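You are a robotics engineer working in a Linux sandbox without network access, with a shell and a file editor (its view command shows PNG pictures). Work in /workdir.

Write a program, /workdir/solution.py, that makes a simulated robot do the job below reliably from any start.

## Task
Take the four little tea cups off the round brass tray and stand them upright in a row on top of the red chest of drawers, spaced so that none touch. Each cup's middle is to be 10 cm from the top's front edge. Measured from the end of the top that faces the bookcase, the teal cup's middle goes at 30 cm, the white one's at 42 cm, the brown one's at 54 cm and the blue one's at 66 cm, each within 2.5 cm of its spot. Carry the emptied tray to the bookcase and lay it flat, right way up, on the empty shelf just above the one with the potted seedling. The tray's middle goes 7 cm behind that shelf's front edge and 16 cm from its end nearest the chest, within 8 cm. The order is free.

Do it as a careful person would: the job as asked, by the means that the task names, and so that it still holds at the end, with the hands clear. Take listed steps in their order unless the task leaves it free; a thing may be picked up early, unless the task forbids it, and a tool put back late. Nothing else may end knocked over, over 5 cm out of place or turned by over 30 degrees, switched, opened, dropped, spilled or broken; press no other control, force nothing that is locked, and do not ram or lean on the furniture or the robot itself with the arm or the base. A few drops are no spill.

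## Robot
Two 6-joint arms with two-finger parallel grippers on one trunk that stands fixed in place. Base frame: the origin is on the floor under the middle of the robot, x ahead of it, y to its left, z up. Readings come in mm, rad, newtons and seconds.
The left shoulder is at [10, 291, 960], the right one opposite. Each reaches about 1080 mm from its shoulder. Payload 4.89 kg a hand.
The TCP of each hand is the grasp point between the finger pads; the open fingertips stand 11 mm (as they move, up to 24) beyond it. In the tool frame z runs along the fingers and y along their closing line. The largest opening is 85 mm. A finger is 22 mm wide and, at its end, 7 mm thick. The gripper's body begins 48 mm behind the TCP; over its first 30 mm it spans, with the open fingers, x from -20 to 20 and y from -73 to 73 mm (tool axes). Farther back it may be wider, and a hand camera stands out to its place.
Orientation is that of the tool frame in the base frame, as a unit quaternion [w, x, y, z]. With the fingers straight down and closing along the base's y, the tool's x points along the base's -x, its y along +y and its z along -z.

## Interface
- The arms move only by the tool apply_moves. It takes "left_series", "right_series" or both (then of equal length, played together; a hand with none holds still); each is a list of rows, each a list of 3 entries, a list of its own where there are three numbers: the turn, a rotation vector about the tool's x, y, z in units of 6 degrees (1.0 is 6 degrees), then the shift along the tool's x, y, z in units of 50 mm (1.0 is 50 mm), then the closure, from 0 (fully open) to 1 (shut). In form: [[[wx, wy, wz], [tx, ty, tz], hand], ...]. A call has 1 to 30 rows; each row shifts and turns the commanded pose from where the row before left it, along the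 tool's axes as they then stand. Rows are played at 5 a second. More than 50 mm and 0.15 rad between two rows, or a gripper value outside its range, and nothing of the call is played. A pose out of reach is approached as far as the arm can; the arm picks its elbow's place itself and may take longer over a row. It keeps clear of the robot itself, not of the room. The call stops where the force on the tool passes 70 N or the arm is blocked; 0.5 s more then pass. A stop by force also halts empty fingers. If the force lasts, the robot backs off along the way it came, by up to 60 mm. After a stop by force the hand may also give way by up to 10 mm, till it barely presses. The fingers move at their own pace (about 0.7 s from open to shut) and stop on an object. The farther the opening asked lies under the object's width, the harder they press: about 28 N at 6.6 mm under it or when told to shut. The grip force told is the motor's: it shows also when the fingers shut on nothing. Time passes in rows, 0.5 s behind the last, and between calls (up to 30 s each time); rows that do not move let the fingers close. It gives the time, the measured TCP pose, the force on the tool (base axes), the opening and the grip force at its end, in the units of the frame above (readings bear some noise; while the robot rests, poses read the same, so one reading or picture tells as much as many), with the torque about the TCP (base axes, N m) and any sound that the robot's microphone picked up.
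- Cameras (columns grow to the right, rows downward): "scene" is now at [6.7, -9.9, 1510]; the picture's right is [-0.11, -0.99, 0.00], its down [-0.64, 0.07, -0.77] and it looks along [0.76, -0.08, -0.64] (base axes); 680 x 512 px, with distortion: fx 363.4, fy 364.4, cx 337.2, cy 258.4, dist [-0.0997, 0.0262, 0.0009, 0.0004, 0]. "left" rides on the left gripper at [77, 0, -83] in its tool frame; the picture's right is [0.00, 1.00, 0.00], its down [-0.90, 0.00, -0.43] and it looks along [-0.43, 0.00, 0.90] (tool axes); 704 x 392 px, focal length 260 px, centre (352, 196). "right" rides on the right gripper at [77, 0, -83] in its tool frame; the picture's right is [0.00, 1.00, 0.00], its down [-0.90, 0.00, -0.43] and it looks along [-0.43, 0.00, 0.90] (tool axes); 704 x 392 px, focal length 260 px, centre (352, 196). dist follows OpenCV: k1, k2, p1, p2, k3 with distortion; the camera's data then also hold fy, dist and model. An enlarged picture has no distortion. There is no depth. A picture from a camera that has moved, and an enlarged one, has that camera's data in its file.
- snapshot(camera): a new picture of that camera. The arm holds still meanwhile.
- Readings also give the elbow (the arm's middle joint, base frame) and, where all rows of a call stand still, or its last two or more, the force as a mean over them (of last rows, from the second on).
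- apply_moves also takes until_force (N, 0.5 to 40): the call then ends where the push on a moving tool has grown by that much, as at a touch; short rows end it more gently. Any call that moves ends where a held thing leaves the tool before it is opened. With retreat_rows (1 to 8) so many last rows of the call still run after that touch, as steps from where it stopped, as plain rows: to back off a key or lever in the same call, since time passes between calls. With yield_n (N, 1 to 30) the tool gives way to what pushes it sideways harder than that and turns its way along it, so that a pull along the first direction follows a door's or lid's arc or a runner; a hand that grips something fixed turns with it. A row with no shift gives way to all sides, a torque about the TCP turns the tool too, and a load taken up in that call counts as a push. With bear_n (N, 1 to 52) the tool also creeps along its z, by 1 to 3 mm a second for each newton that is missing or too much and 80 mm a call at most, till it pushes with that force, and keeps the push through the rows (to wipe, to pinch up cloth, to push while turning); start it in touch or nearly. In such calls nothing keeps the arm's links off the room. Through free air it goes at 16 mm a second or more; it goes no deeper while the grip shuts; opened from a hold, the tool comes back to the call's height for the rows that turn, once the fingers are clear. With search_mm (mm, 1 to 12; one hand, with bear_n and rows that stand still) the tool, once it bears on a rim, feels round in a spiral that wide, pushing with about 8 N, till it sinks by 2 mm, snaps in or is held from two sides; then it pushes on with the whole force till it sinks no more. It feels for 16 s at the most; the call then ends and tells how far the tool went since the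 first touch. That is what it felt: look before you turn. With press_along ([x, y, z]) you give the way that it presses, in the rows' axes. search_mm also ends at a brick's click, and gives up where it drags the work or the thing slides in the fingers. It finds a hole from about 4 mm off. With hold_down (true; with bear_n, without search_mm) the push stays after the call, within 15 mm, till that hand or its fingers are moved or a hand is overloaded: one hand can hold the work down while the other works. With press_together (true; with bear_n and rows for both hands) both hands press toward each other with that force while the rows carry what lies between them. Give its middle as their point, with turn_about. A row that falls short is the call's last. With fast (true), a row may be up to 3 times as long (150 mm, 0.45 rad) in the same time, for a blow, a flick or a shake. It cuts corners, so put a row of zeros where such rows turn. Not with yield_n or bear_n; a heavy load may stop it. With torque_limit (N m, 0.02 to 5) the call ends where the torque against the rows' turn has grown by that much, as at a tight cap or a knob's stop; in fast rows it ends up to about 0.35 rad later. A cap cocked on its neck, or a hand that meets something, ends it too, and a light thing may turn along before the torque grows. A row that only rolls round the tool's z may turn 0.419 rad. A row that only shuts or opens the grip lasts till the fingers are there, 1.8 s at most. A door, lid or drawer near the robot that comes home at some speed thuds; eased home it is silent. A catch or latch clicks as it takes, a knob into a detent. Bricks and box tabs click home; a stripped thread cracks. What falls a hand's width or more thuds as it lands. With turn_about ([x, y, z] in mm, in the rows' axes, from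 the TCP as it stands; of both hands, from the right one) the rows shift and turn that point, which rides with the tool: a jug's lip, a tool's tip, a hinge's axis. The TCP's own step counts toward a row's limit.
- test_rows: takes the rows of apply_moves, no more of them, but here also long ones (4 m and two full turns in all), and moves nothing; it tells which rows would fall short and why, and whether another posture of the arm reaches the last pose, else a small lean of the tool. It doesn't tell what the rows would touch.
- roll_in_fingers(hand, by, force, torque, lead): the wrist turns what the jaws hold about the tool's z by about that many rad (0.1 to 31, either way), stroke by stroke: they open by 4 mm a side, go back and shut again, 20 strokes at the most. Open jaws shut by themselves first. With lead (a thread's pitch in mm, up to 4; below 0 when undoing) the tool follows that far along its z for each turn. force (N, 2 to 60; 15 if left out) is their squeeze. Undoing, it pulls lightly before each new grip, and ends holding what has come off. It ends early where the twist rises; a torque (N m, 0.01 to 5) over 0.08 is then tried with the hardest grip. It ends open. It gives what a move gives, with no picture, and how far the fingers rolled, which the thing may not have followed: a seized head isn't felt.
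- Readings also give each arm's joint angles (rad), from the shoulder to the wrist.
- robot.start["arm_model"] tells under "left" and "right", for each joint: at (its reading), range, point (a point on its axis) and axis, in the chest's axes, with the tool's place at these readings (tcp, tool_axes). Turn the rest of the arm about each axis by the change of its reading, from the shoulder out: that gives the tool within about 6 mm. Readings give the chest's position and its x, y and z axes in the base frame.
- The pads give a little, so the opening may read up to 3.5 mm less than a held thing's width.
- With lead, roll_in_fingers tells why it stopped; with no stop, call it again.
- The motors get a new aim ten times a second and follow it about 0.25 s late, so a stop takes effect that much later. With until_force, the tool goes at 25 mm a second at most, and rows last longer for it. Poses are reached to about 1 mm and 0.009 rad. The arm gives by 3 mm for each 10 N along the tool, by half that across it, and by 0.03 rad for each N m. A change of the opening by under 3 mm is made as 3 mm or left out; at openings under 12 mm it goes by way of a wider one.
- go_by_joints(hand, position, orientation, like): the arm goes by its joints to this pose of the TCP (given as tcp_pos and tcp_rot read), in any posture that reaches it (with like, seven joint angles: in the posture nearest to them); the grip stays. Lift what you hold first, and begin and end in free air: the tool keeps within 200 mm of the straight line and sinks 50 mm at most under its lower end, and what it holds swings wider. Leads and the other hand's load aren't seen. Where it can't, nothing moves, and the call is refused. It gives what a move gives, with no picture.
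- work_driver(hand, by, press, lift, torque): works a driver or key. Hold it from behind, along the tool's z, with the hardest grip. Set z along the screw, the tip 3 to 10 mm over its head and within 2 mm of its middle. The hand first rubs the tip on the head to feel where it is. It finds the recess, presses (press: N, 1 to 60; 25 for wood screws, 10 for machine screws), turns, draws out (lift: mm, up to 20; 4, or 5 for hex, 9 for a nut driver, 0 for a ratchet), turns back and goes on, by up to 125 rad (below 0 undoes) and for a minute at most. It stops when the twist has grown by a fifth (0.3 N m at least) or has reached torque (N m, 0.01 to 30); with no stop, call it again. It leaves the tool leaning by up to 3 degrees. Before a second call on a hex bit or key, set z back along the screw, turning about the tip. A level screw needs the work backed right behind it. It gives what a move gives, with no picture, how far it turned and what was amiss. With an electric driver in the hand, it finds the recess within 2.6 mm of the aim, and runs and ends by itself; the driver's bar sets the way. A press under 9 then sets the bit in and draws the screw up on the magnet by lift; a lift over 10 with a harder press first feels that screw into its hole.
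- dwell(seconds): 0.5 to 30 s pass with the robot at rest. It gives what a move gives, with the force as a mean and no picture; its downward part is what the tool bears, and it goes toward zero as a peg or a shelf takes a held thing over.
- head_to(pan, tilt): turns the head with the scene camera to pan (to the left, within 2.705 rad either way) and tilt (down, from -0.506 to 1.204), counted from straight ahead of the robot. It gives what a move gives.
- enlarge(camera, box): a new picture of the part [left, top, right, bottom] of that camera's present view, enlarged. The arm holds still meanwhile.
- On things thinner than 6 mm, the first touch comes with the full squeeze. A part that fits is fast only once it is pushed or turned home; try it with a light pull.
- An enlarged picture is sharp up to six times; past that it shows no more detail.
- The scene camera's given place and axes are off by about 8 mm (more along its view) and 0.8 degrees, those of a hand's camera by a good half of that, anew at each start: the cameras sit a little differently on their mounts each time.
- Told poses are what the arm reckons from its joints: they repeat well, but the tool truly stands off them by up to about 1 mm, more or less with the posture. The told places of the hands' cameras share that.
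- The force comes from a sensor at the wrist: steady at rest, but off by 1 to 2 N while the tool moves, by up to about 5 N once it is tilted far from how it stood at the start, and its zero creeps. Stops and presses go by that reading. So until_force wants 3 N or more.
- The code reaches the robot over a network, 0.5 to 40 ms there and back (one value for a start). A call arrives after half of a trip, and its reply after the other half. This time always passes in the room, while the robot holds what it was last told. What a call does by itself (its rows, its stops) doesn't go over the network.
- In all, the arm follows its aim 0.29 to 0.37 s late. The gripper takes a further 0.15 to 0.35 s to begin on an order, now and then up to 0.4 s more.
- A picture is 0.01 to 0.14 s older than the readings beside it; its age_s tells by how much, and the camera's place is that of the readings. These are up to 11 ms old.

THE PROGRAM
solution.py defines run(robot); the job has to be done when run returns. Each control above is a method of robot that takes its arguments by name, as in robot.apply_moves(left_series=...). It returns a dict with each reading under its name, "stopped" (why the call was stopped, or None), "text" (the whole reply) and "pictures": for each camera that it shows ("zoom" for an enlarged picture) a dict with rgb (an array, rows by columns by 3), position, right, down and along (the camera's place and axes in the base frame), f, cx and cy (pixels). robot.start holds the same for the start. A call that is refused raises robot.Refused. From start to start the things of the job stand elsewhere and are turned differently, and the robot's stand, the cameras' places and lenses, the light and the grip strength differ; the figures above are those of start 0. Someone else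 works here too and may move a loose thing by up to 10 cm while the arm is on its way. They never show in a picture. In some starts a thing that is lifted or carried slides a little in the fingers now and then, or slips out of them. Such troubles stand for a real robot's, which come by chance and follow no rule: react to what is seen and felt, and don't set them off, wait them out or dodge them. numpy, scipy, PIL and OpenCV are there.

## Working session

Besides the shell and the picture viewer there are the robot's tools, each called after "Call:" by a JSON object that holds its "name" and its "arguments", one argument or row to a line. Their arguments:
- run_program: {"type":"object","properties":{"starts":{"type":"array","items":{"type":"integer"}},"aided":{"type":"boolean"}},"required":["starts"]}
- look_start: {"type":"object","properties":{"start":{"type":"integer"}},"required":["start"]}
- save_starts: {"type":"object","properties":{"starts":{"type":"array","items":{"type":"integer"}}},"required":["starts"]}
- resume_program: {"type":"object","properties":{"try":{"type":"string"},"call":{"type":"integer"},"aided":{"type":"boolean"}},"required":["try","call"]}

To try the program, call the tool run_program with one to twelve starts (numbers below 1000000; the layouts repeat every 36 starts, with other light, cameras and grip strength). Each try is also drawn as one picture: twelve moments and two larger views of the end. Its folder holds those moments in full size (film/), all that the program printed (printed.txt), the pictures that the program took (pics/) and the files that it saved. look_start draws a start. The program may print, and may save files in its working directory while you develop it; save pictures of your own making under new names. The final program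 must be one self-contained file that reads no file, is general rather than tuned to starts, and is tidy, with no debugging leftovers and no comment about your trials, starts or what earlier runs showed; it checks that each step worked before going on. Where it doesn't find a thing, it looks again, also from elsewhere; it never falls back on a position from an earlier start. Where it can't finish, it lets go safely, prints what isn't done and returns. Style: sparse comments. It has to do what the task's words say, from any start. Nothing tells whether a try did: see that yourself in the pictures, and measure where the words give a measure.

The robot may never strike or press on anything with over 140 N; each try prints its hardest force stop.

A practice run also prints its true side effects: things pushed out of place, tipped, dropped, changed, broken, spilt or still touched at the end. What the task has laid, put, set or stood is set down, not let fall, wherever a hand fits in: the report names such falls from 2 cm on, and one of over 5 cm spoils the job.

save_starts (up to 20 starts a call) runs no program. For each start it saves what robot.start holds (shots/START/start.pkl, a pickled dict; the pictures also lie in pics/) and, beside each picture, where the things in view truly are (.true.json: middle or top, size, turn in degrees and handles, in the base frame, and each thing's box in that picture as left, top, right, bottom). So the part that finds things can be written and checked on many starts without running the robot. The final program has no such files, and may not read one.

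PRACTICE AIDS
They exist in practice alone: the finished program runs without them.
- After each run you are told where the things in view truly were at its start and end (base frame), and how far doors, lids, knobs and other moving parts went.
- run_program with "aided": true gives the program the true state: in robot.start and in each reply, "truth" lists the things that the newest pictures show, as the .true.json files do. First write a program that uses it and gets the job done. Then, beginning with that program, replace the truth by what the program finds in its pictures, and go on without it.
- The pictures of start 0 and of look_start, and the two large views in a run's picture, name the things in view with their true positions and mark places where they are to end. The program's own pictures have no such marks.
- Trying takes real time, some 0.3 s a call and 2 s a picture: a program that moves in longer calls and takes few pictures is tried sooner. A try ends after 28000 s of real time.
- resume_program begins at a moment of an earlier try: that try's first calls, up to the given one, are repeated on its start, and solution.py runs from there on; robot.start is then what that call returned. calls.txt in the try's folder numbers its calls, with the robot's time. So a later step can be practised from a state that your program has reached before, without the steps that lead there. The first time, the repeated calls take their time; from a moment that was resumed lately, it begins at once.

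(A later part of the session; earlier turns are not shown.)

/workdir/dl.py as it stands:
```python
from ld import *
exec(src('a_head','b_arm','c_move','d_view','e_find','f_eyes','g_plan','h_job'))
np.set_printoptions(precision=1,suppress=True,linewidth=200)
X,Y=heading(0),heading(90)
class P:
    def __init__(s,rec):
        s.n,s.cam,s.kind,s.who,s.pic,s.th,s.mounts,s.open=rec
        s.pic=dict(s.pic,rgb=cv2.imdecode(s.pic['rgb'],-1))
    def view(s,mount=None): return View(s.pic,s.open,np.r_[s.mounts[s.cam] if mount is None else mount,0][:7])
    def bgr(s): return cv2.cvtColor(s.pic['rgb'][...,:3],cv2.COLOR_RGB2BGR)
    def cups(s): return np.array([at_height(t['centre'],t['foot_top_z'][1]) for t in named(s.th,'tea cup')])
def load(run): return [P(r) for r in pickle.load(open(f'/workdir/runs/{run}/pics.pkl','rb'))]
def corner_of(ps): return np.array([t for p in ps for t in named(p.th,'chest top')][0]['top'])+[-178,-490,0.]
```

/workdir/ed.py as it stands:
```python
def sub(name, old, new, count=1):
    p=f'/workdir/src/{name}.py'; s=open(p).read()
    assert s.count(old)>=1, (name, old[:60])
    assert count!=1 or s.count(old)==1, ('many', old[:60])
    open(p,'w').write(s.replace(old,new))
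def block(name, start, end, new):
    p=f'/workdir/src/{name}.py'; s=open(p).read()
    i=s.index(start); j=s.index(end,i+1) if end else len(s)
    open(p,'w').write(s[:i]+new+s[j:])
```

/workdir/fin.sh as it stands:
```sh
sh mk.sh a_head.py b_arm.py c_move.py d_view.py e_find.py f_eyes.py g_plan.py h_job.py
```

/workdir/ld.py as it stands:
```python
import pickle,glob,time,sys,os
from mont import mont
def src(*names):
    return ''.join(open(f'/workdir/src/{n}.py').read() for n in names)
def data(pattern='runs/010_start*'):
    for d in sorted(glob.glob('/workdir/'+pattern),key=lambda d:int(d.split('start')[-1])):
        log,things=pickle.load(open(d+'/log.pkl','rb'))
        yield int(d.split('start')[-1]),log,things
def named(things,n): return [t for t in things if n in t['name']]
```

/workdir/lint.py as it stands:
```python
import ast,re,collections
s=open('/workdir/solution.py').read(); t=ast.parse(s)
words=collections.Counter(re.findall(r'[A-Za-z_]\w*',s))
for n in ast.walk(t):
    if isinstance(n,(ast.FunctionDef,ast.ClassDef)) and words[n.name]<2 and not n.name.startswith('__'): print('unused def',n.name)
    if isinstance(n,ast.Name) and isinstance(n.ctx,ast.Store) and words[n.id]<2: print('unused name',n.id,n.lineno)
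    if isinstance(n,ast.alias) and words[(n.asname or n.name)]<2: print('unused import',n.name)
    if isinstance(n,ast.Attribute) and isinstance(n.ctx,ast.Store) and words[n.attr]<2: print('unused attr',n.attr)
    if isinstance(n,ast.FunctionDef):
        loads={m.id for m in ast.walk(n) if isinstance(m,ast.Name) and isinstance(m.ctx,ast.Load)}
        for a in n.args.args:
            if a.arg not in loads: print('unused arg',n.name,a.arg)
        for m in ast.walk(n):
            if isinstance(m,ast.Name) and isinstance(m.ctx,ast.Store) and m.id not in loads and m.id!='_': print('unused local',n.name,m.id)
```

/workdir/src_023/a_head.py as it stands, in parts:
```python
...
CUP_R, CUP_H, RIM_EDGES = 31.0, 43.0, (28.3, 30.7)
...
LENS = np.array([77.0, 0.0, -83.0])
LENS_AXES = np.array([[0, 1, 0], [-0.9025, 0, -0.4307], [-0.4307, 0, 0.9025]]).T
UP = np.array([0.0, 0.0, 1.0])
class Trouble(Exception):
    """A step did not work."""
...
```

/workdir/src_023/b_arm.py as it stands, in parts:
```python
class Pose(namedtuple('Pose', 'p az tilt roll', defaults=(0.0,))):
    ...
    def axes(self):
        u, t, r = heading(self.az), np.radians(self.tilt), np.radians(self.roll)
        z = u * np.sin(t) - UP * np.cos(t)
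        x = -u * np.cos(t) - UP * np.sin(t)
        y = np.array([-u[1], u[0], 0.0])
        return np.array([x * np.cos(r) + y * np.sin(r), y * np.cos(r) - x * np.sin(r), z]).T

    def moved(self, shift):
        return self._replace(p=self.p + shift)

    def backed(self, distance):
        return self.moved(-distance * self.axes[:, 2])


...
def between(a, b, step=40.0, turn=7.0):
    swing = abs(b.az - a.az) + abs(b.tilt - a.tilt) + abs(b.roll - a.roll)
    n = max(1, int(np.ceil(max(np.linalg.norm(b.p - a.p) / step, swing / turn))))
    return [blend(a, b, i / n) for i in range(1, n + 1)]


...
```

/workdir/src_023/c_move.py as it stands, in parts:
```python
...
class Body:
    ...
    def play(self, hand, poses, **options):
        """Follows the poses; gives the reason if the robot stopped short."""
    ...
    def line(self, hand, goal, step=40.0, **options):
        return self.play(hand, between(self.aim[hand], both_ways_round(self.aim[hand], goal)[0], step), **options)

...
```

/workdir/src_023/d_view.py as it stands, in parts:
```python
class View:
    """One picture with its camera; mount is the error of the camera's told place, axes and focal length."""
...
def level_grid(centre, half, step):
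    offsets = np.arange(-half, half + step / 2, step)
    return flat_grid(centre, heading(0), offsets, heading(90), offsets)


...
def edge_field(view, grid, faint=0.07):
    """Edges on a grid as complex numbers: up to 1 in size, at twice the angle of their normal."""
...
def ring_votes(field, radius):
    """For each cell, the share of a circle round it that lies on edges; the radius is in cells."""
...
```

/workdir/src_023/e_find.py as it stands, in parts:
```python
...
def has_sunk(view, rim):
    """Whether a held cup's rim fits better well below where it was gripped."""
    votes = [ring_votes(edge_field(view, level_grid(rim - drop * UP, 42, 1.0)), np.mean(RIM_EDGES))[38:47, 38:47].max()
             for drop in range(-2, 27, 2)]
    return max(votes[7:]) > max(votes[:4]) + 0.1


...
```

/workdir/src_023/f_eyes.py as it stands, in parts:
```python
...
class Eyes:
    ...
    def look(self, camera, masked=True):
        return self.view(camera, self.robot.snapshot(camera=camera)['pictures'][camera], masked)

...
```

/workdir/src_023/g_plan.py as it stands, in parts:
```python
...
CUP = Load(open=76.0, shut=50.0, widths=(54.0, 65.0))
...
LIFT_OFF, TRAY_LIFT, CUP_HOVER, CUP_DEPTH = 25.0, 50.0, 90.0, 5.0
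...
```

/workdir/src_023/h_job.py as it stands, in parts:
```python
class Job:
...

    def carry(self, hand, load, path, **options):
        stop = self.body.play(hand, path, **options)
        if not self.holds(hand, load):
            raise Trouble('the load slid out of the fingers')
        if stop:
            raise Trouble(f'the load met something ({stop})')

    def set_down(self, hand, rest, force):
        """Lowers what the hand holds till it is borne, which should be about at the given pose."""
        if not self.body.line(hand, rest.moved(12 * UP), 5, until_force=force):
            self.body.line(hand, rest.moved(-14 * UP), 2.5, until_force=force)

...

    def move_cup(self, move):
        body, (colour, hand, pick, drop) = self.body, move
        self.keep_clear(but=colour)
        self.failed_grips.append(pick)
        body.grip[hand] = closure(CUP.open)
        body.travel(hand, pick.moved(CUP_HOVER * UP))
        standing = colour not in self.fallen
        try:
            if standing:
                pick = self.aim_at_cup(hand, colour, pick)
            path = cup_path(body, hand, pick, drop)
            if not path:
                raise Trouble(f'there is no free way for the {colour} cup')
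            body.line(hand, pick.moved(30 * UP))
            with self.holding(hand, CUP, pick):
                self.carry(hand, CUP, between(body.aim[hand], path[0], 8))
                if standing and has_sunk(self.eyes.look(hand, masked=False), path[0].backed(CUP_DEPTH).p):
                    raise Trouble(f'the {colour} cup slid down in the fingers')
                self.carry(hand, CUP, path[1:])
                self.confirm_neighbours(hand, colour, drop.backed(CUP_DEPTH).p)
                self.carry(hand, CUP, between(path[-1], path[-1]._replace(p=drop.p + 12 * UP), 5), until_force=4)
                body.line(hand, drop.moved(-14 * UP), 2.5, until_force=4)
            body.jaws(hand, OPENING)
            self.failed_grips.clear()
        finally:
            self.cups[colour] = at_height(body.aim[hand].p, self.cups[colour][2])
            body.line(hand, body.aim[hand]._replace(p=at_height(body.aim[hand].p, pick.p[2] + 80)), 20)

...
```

View /workdir/pics/m.png

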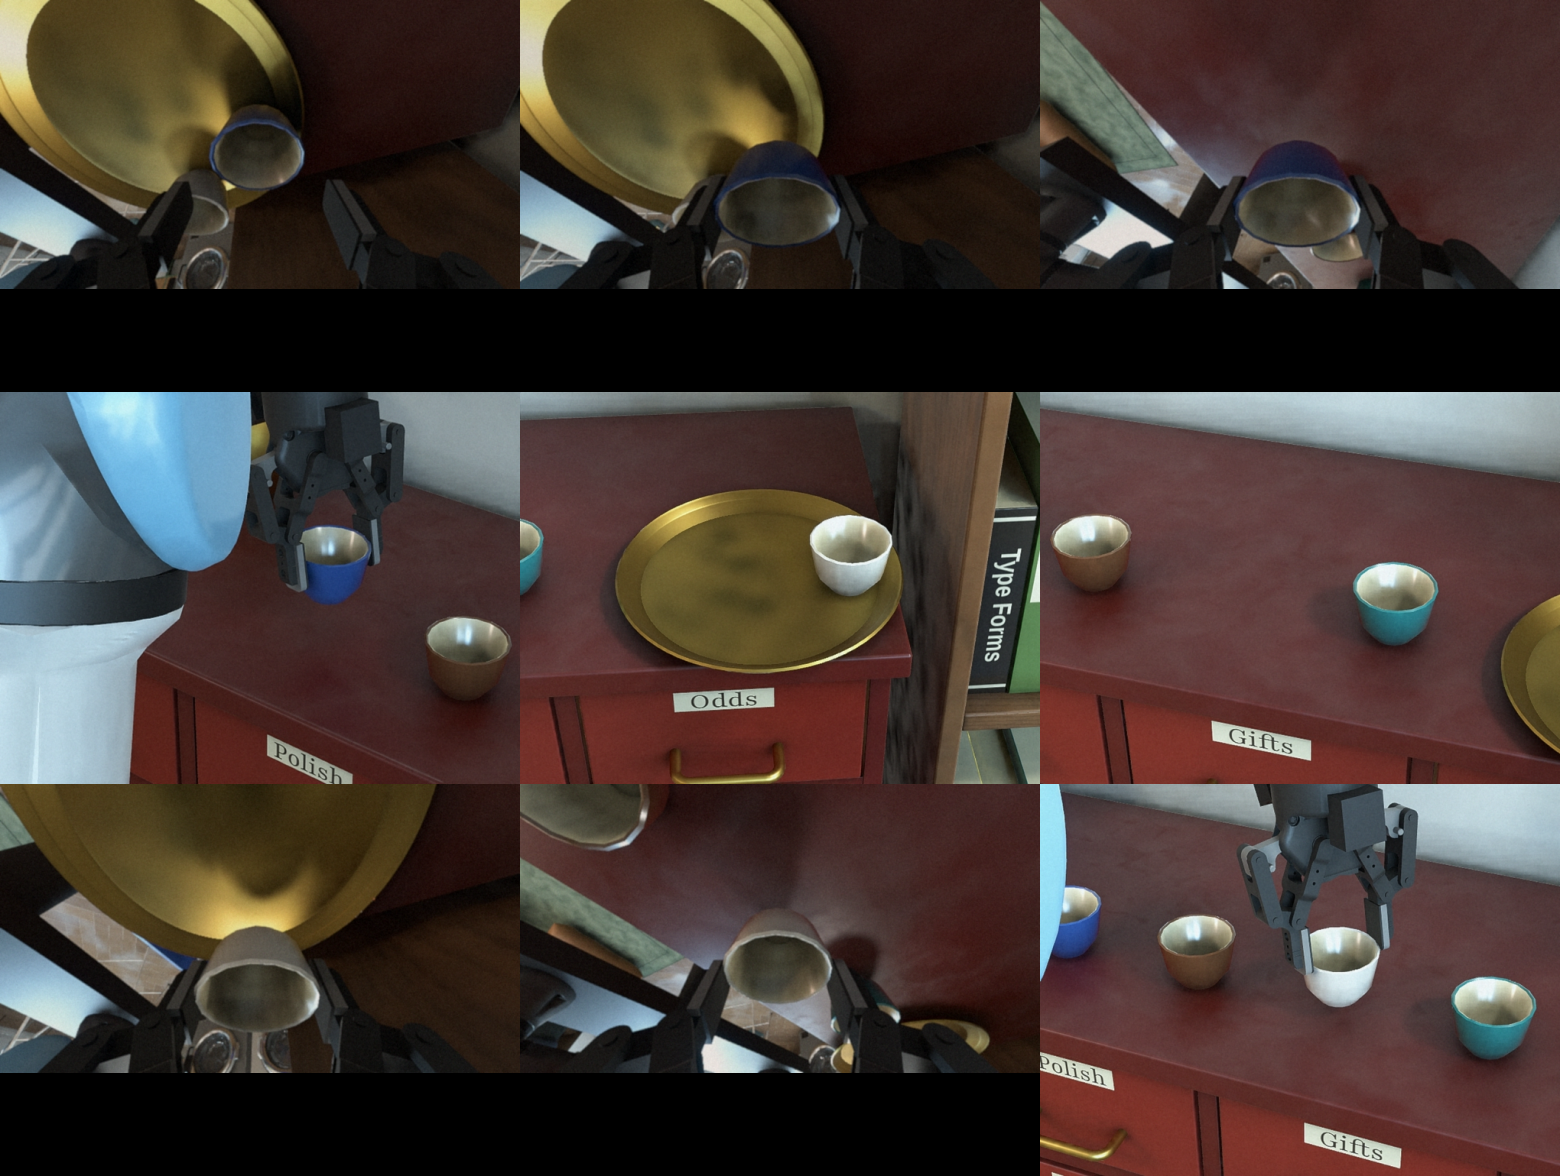

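```bash
cd /workdir && python3 - <<'E'
from ed import *
sub('h_job','''                self.carry(hand, CUP, between(path[-1], path[-1]._replace(p=drop.p + 12 * UP), 5), until_force=4)
                body.line(hand, drop.moved(-14 * UP), 2.5, until_force=4)
''','''                self.set_down(hand, drop, 4)
                if body.aim[hand].p[2] > drop.p[2] + 12 and not self.cup_has_slid(hand):
                    raise Trouble(f'the {colour} cup was not lowered all the way')
''')
sub('h_job','''                if standing and has_sunk(self.eyes.look(hand, masked=False), path[0].backed(CUP_DEPTH).p):
''','''                if standing and self.cup_has_slid(hand):
''')
sub('h_job','''    def move_cup(self, move):
''','''    def cup_has_slid(self, hand):
        return has_sunk(self.eyes.look(hand, masked=False), self.body.aim[hand].backed(CUP_DEPTH).p)

    def move_cup(self, move):
''')
sub('h_job','''    def carry(self, hand, load, path, **options):
        stop = self.body.play(hand, path, **options)
''','''    def carry(self, hand, load, path):
        stop = self.body.play(hand, path)
''')
E
grep -n "self.carry(" src/h_job.py; sed -n '/def move_cup/,/def confirm_tray/p' src/h_job.py; sh dev.sh
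```

```text
204:            self.carry(hand, load, between(grip, grip.moved(LIFT_OFF * UP), 5))
259:                self.carry(hand, CUP, between(body.aim[hand], path[0], 8))
262:                self.carry(hand, CUP, path[1:])
319:                self.carry(hand, TRAY, path)
    def move_cup(self, move):
        body, (colour, hand, pick, drop) = self.body, move
        self.keep_clear(but=colour)
        self.failed_grips.append(pick)
        body.grip[hand] = closure(CUP.open)
        body.travel(hand, pick.moved(CUP_HOVER * UP))
        standing = colour not in self.fallen
        try:
            if standing:
                pick = self.aim_at_cup(hand, colour, pick)
            path = cup_path(body, hand, pick, drop)
            if not path:
                raise Trouble(f'there is no free way for the {colour} cup')
            body.line(hand, pick.moved(30 * UP))
            with self.holding(hand, CUP, pick):
                self.carry(hand, CUP, between(body.aim[hand], path[0], 8))
                if standing and self.cup_has_slid(hand):
                    raise Trouble(f'the {colour} cup slid down in the fingers')
                self.carry(hand, CUP, path[1:])
                self.confirm_neighbours(hand, colour, drop.backed(CUP_DEPTH).p)
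                self.set_down(hand, drop, 4)
                if body.aim[hand].p[2] > drop.p[2] + 12 and not self.cup_has_slid(hand):
                    raise Trouble(f'the {colour} cup was not lowered all the way')
            body.jaws(hand, OPENING)
            self.failed_grips.clear()
        finally:
            self.cups[colour] = at_height(body.aim[hand].p, self.cups[colour][2])
            body.line(hand, body.aim[hand]._replace(p=at_height(body.aim[hand].p, pick.p[2] + 80)), 20)

    def confirm_tray(self, hand):
```

Call:
{"name": "run_program", "arguments": {
  "starts": [113,108],
  "aided": true
}}

```text
start 113: the program ran to its end; ended at 320 s after 208 calls; force stops 0; side effects: none; picture: runs/024_start113/film.png
truly, at the start (base frame, mm): tea cup middle [739.0, -63.0, 976.0], turned -75.0 degrees; apothecary chest top top [767.0, 350.0, 950.0], turned -90.0 degrees; tea cup middle [712.0, 7.0, 976.0], turned -75.0 degrees; tea cup middle [664.0, -105.0, 976.0], turned -75.0 degrees; tea cup middle [633.0, -25.0, 976.0], turned -75.0 degrees; offering tray middle [669.0, -36.0, 959.0], turned -75.0 degrees; bookcase fourth shelf top [792.0, -590.0, 1140.0], turned -90.0 degrees
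truly, at the end (base frame, mm): tea cup middle [688.0, 518.0, 971.0], turned -80.0 degrees; apothecary chest top top [767.0, 350.0, 950.0], turned -90.0 degrees; tea cup middle [688.0, 397.0, 971.0], turned -75.0 degrees; tea cup middle [689.0, 278.0, 971.0], turned -59.0 degrees; tea cup middle [688.0, 157.0, 971.0], turned -75.0 degrees; offering tray middle [731.0, -376.0, 1149.0], turned -87.0 degrees; bookcase fourth shelf top [792.0, -590.0, 1140.0], turned -90.0 degrees; apothecary chest polish drawer middle [717.0, 468.0, 847.0], slid to 0.0 (shut 0.0, open 230.0); apothecary chest holders drawer middle [717.0, 468.0, 708.0], slid to 0.0 (shut 0.0, open 230.0); book middle [766.0, -395.0, 904.0], turned 0.0 degrees; book middle [768.0, -478.0, 896.0], turned 0.0 degrees; book middle [763.0, -517.0, 923.0], turned 0.0 degrees; apothecary chest gifts drawer middle [717.0, 232.0, 847.0], slid to 0.0 (shut 0.0, open 230.0)
truly, parts that move: apothecary chest polish drawer slides from 0 (shut) to 230 (open) mm: 0 at the start, 0 to 0 on the way, 0 at the end; apothecary chest holders drawer slides from 0 (shut) to 230 (open) mm: 0 at the start, 0 to 0 on the way, 0 at the end; apothecary chest gifts drawer slides from 0 (shut) to 230 (open) mm: 0 at the start, 0 to 0 on the way, 0 at the end; apothecary chest odds drawer slides from 0 (shut) to 230 (open) mm: 0 at the start, 0 to 0 on the way, 0 at the end; apothecary chest keys drawer slides from 0 (shut) to 230 (open) mm: 0 at the start, 0 to 0 on the way, 0 at the end; apothecary chest tickets drawer slides from 0 (shut) to 230 (open) mm: 0 at the start, 0 to 0 on the way, 0 at the end; apothecary chest letters drawer slides from 0 (shut) to 230 (open) mm: 0 at the start, 0 to 0 on the way, 0 at the end; apothecary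 chest resins drawer slides from 0 (shut) to 230 (open) mm: 0 at the start, 0 to 0 on the way, 0 at the end
Trying again, as the white cup or its neighbour is not where it was.
Done.

start 108: the program ran to its end; ended at 325 s after 199 calls; force stops 0; side effects: none; picture: runs/024_start108/film.png
truly, at the start (base frame, mm): tea cup middle [646.0, -76.0, 976.0], turned 90.0 degrees; apothecary chest top top [817.0, 250.0, 950.0], turned -90.0 degrees; tea cup middle [655.0, -150.0, 976.0], turned 90.0 degrees; tea cup middle [730.0, -55.0, 976.0], turned 90.0 degrees; tea cup middle [740.0, -140.0, 976.0], turned 90.0 degrees; offering tray middle [707.0, -120.0, 959.0], turned 90.0 degrees; bookcase fourth shelf top [842.0, -690.0, 1140.0], turned -90.0 degrees
truly, at the end (base frame, mm): tea cup middle [730.0, 415.0, 971.0], turned 79.0 degrees; apothecary chest top top [817.0, 250.0, 950.0], turned -90.0 degrees; tea cup middle [734.0, 295.0, 971.0], turned 93.0 degrees; tea cup middle [732.0, 176.0, 971.0], turned 85.0 degrees; tea cup middle [732.0, 55.0, 971.0], turned 90.0 degrees; offering tray middle [780.0, -473.0, 1149.0], turned 78.0 degrees; bookcase fourth shelf top [842.0, -690.0, 1140.0], turned -90.0 degrees; apothecary chest polish drawer middle [767.0, 368.0, 847.0], slid to 0.0 (shut 0.0, open 230.0)
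truly, parts that move: apothecary chest polish drawer slides from 0 (shut) to 230 (open) mm: 0 at the start, 0 to 0 on the way, 0 at the end; apothecary chest odds drawer slides from 0 (shut) to 230 (open) mm: 0 at the start, 0 to 0 on the way, 0 at the end; apothecary chest gifts drawer slides from 0 (shut) to 230 (open) mm: 0 at the start, 0 to 0 on the way, 0 at the end; apothecary chest keys drawer slides from 0 (shut) to 230 (open) mm: 0 at the start, 0 to 0 on the way, 0 at the end; apothecary chest tickets drawer slides from 0 (shut) to 230 (open) mm: 0 at the start, 0 to 0 on the way, 0 at the end; apothecary chest letters drawer slides from 0 (shut) to 230 (open) mm: 0 at the start, 0 to 0 on the way, 0 at the end; apothecary chest resins drawer slides from 0 (shut) to 230 (open) mm: 0 at the start, 0 to 0 on the way, 0 at the end; apothecary chest incense drawer slides from 0 (shut) to 230 (open) mm: 0 at the start, 0 to 0 on the way, 0 at the end
Done.
```

```bash
cd /workdir && cat runs/023_start113/pics/175_left.json | head -c 900; echo; cat > t41.py <<'E'
from dl import *
import json
from PIL import Image
def pic(f):
    d=json.load(open(f+'.json')); d['rgb']=np.array(Image.open(f+'.png').convert('RGB')); return d
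for n in ('088','115','141','146','170','175','200','205'):
    p=pic(f'runs/023_start113/pics/{n}_left')
    for k,alt in (('f','focal_px'),):
        if k not in p: print(p.keys())
    v=View(p,None,np.zeros(7))
    A=v.axes@LENS_AXES.T; tcp=v.position-A@LENS; rim=tcp-5*A[:,2]
    votes=[ring_votes(edge_field(v, level_grid(rim - drop * UP, 42, 1.0)), np.mean(RIM_EDGES))[38:47, 38:47].max() for drop in range(-2,27,2)]
    print(n,tcp,has_sunk(v,rim),(100*np.array(votes)).round())
E
python3 t41.py
```

```text
{"position": [745.8, 347.6, 1088.9], "right": [0.7659, -0.643, 0.0035], "down": [-0.5111, -0.6054, 0.6102], "along": [-0.3903, -0.4691, -0.7923], "f": 260.1, "cx": 352.0, "cy": 196.0, "age_s": 0.014}
088 [ 713.     6.6 1029.2] False [58. 55. 52. 48. 45. 43. 41. 39. 38. 36. 35. 36. 37. 37. 37.]
115 [ 634.4  -24.6 1028.7] False [58. 50. 48. 45. 42. 37. 36. 37. 37. 37. 38. 40. 41. 42. 43.]
141 [ 740.5  -64.1 1029.3] False [57. 52. 51. 47. 39. 29. 28. 28. 28. 27. 27. 26. 27. 28. 29.]
146 [ 688.3  514.9 1024.8] False [61. 56. 54. 51. 43. 32. 25. 21. 22. 24. 26. 27. 28. 29. 30.]
170 [ 664.7 -105.7 1028.8] False [62. 56. 49. 44. 33. 30. 29. 30. 29. 27. 25. 26. 26. 28. 29.]
175 [ 686.4  276.5 1023.9] True [19. 19. 23. 31. 41. 59. 72. 73. 69. 62. 56. 53. 54. 50. 46.]
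200 [ 666.2 -107.2 1029.8] False [53. 46. 45. 43. 38. 32. 26. 22. 21. 22. 28. 29. 29. 28. 26.]
205 [ 687.6  275.4 1024.9] False [50. 43. 36. 34. 32. 26. 26. 28. 29. 31. 36. 41. 44. 46. 47.]
```

```bash
cd /workdir && sh fin.sh && python3 lint.py; awk 'length>120' solution.py; cp solution.py sol_025.py && rm -rf src_025 && cp -r src src_025; grep -c "pickle\|open(" solution.py
```

```text
unused def run
0
```

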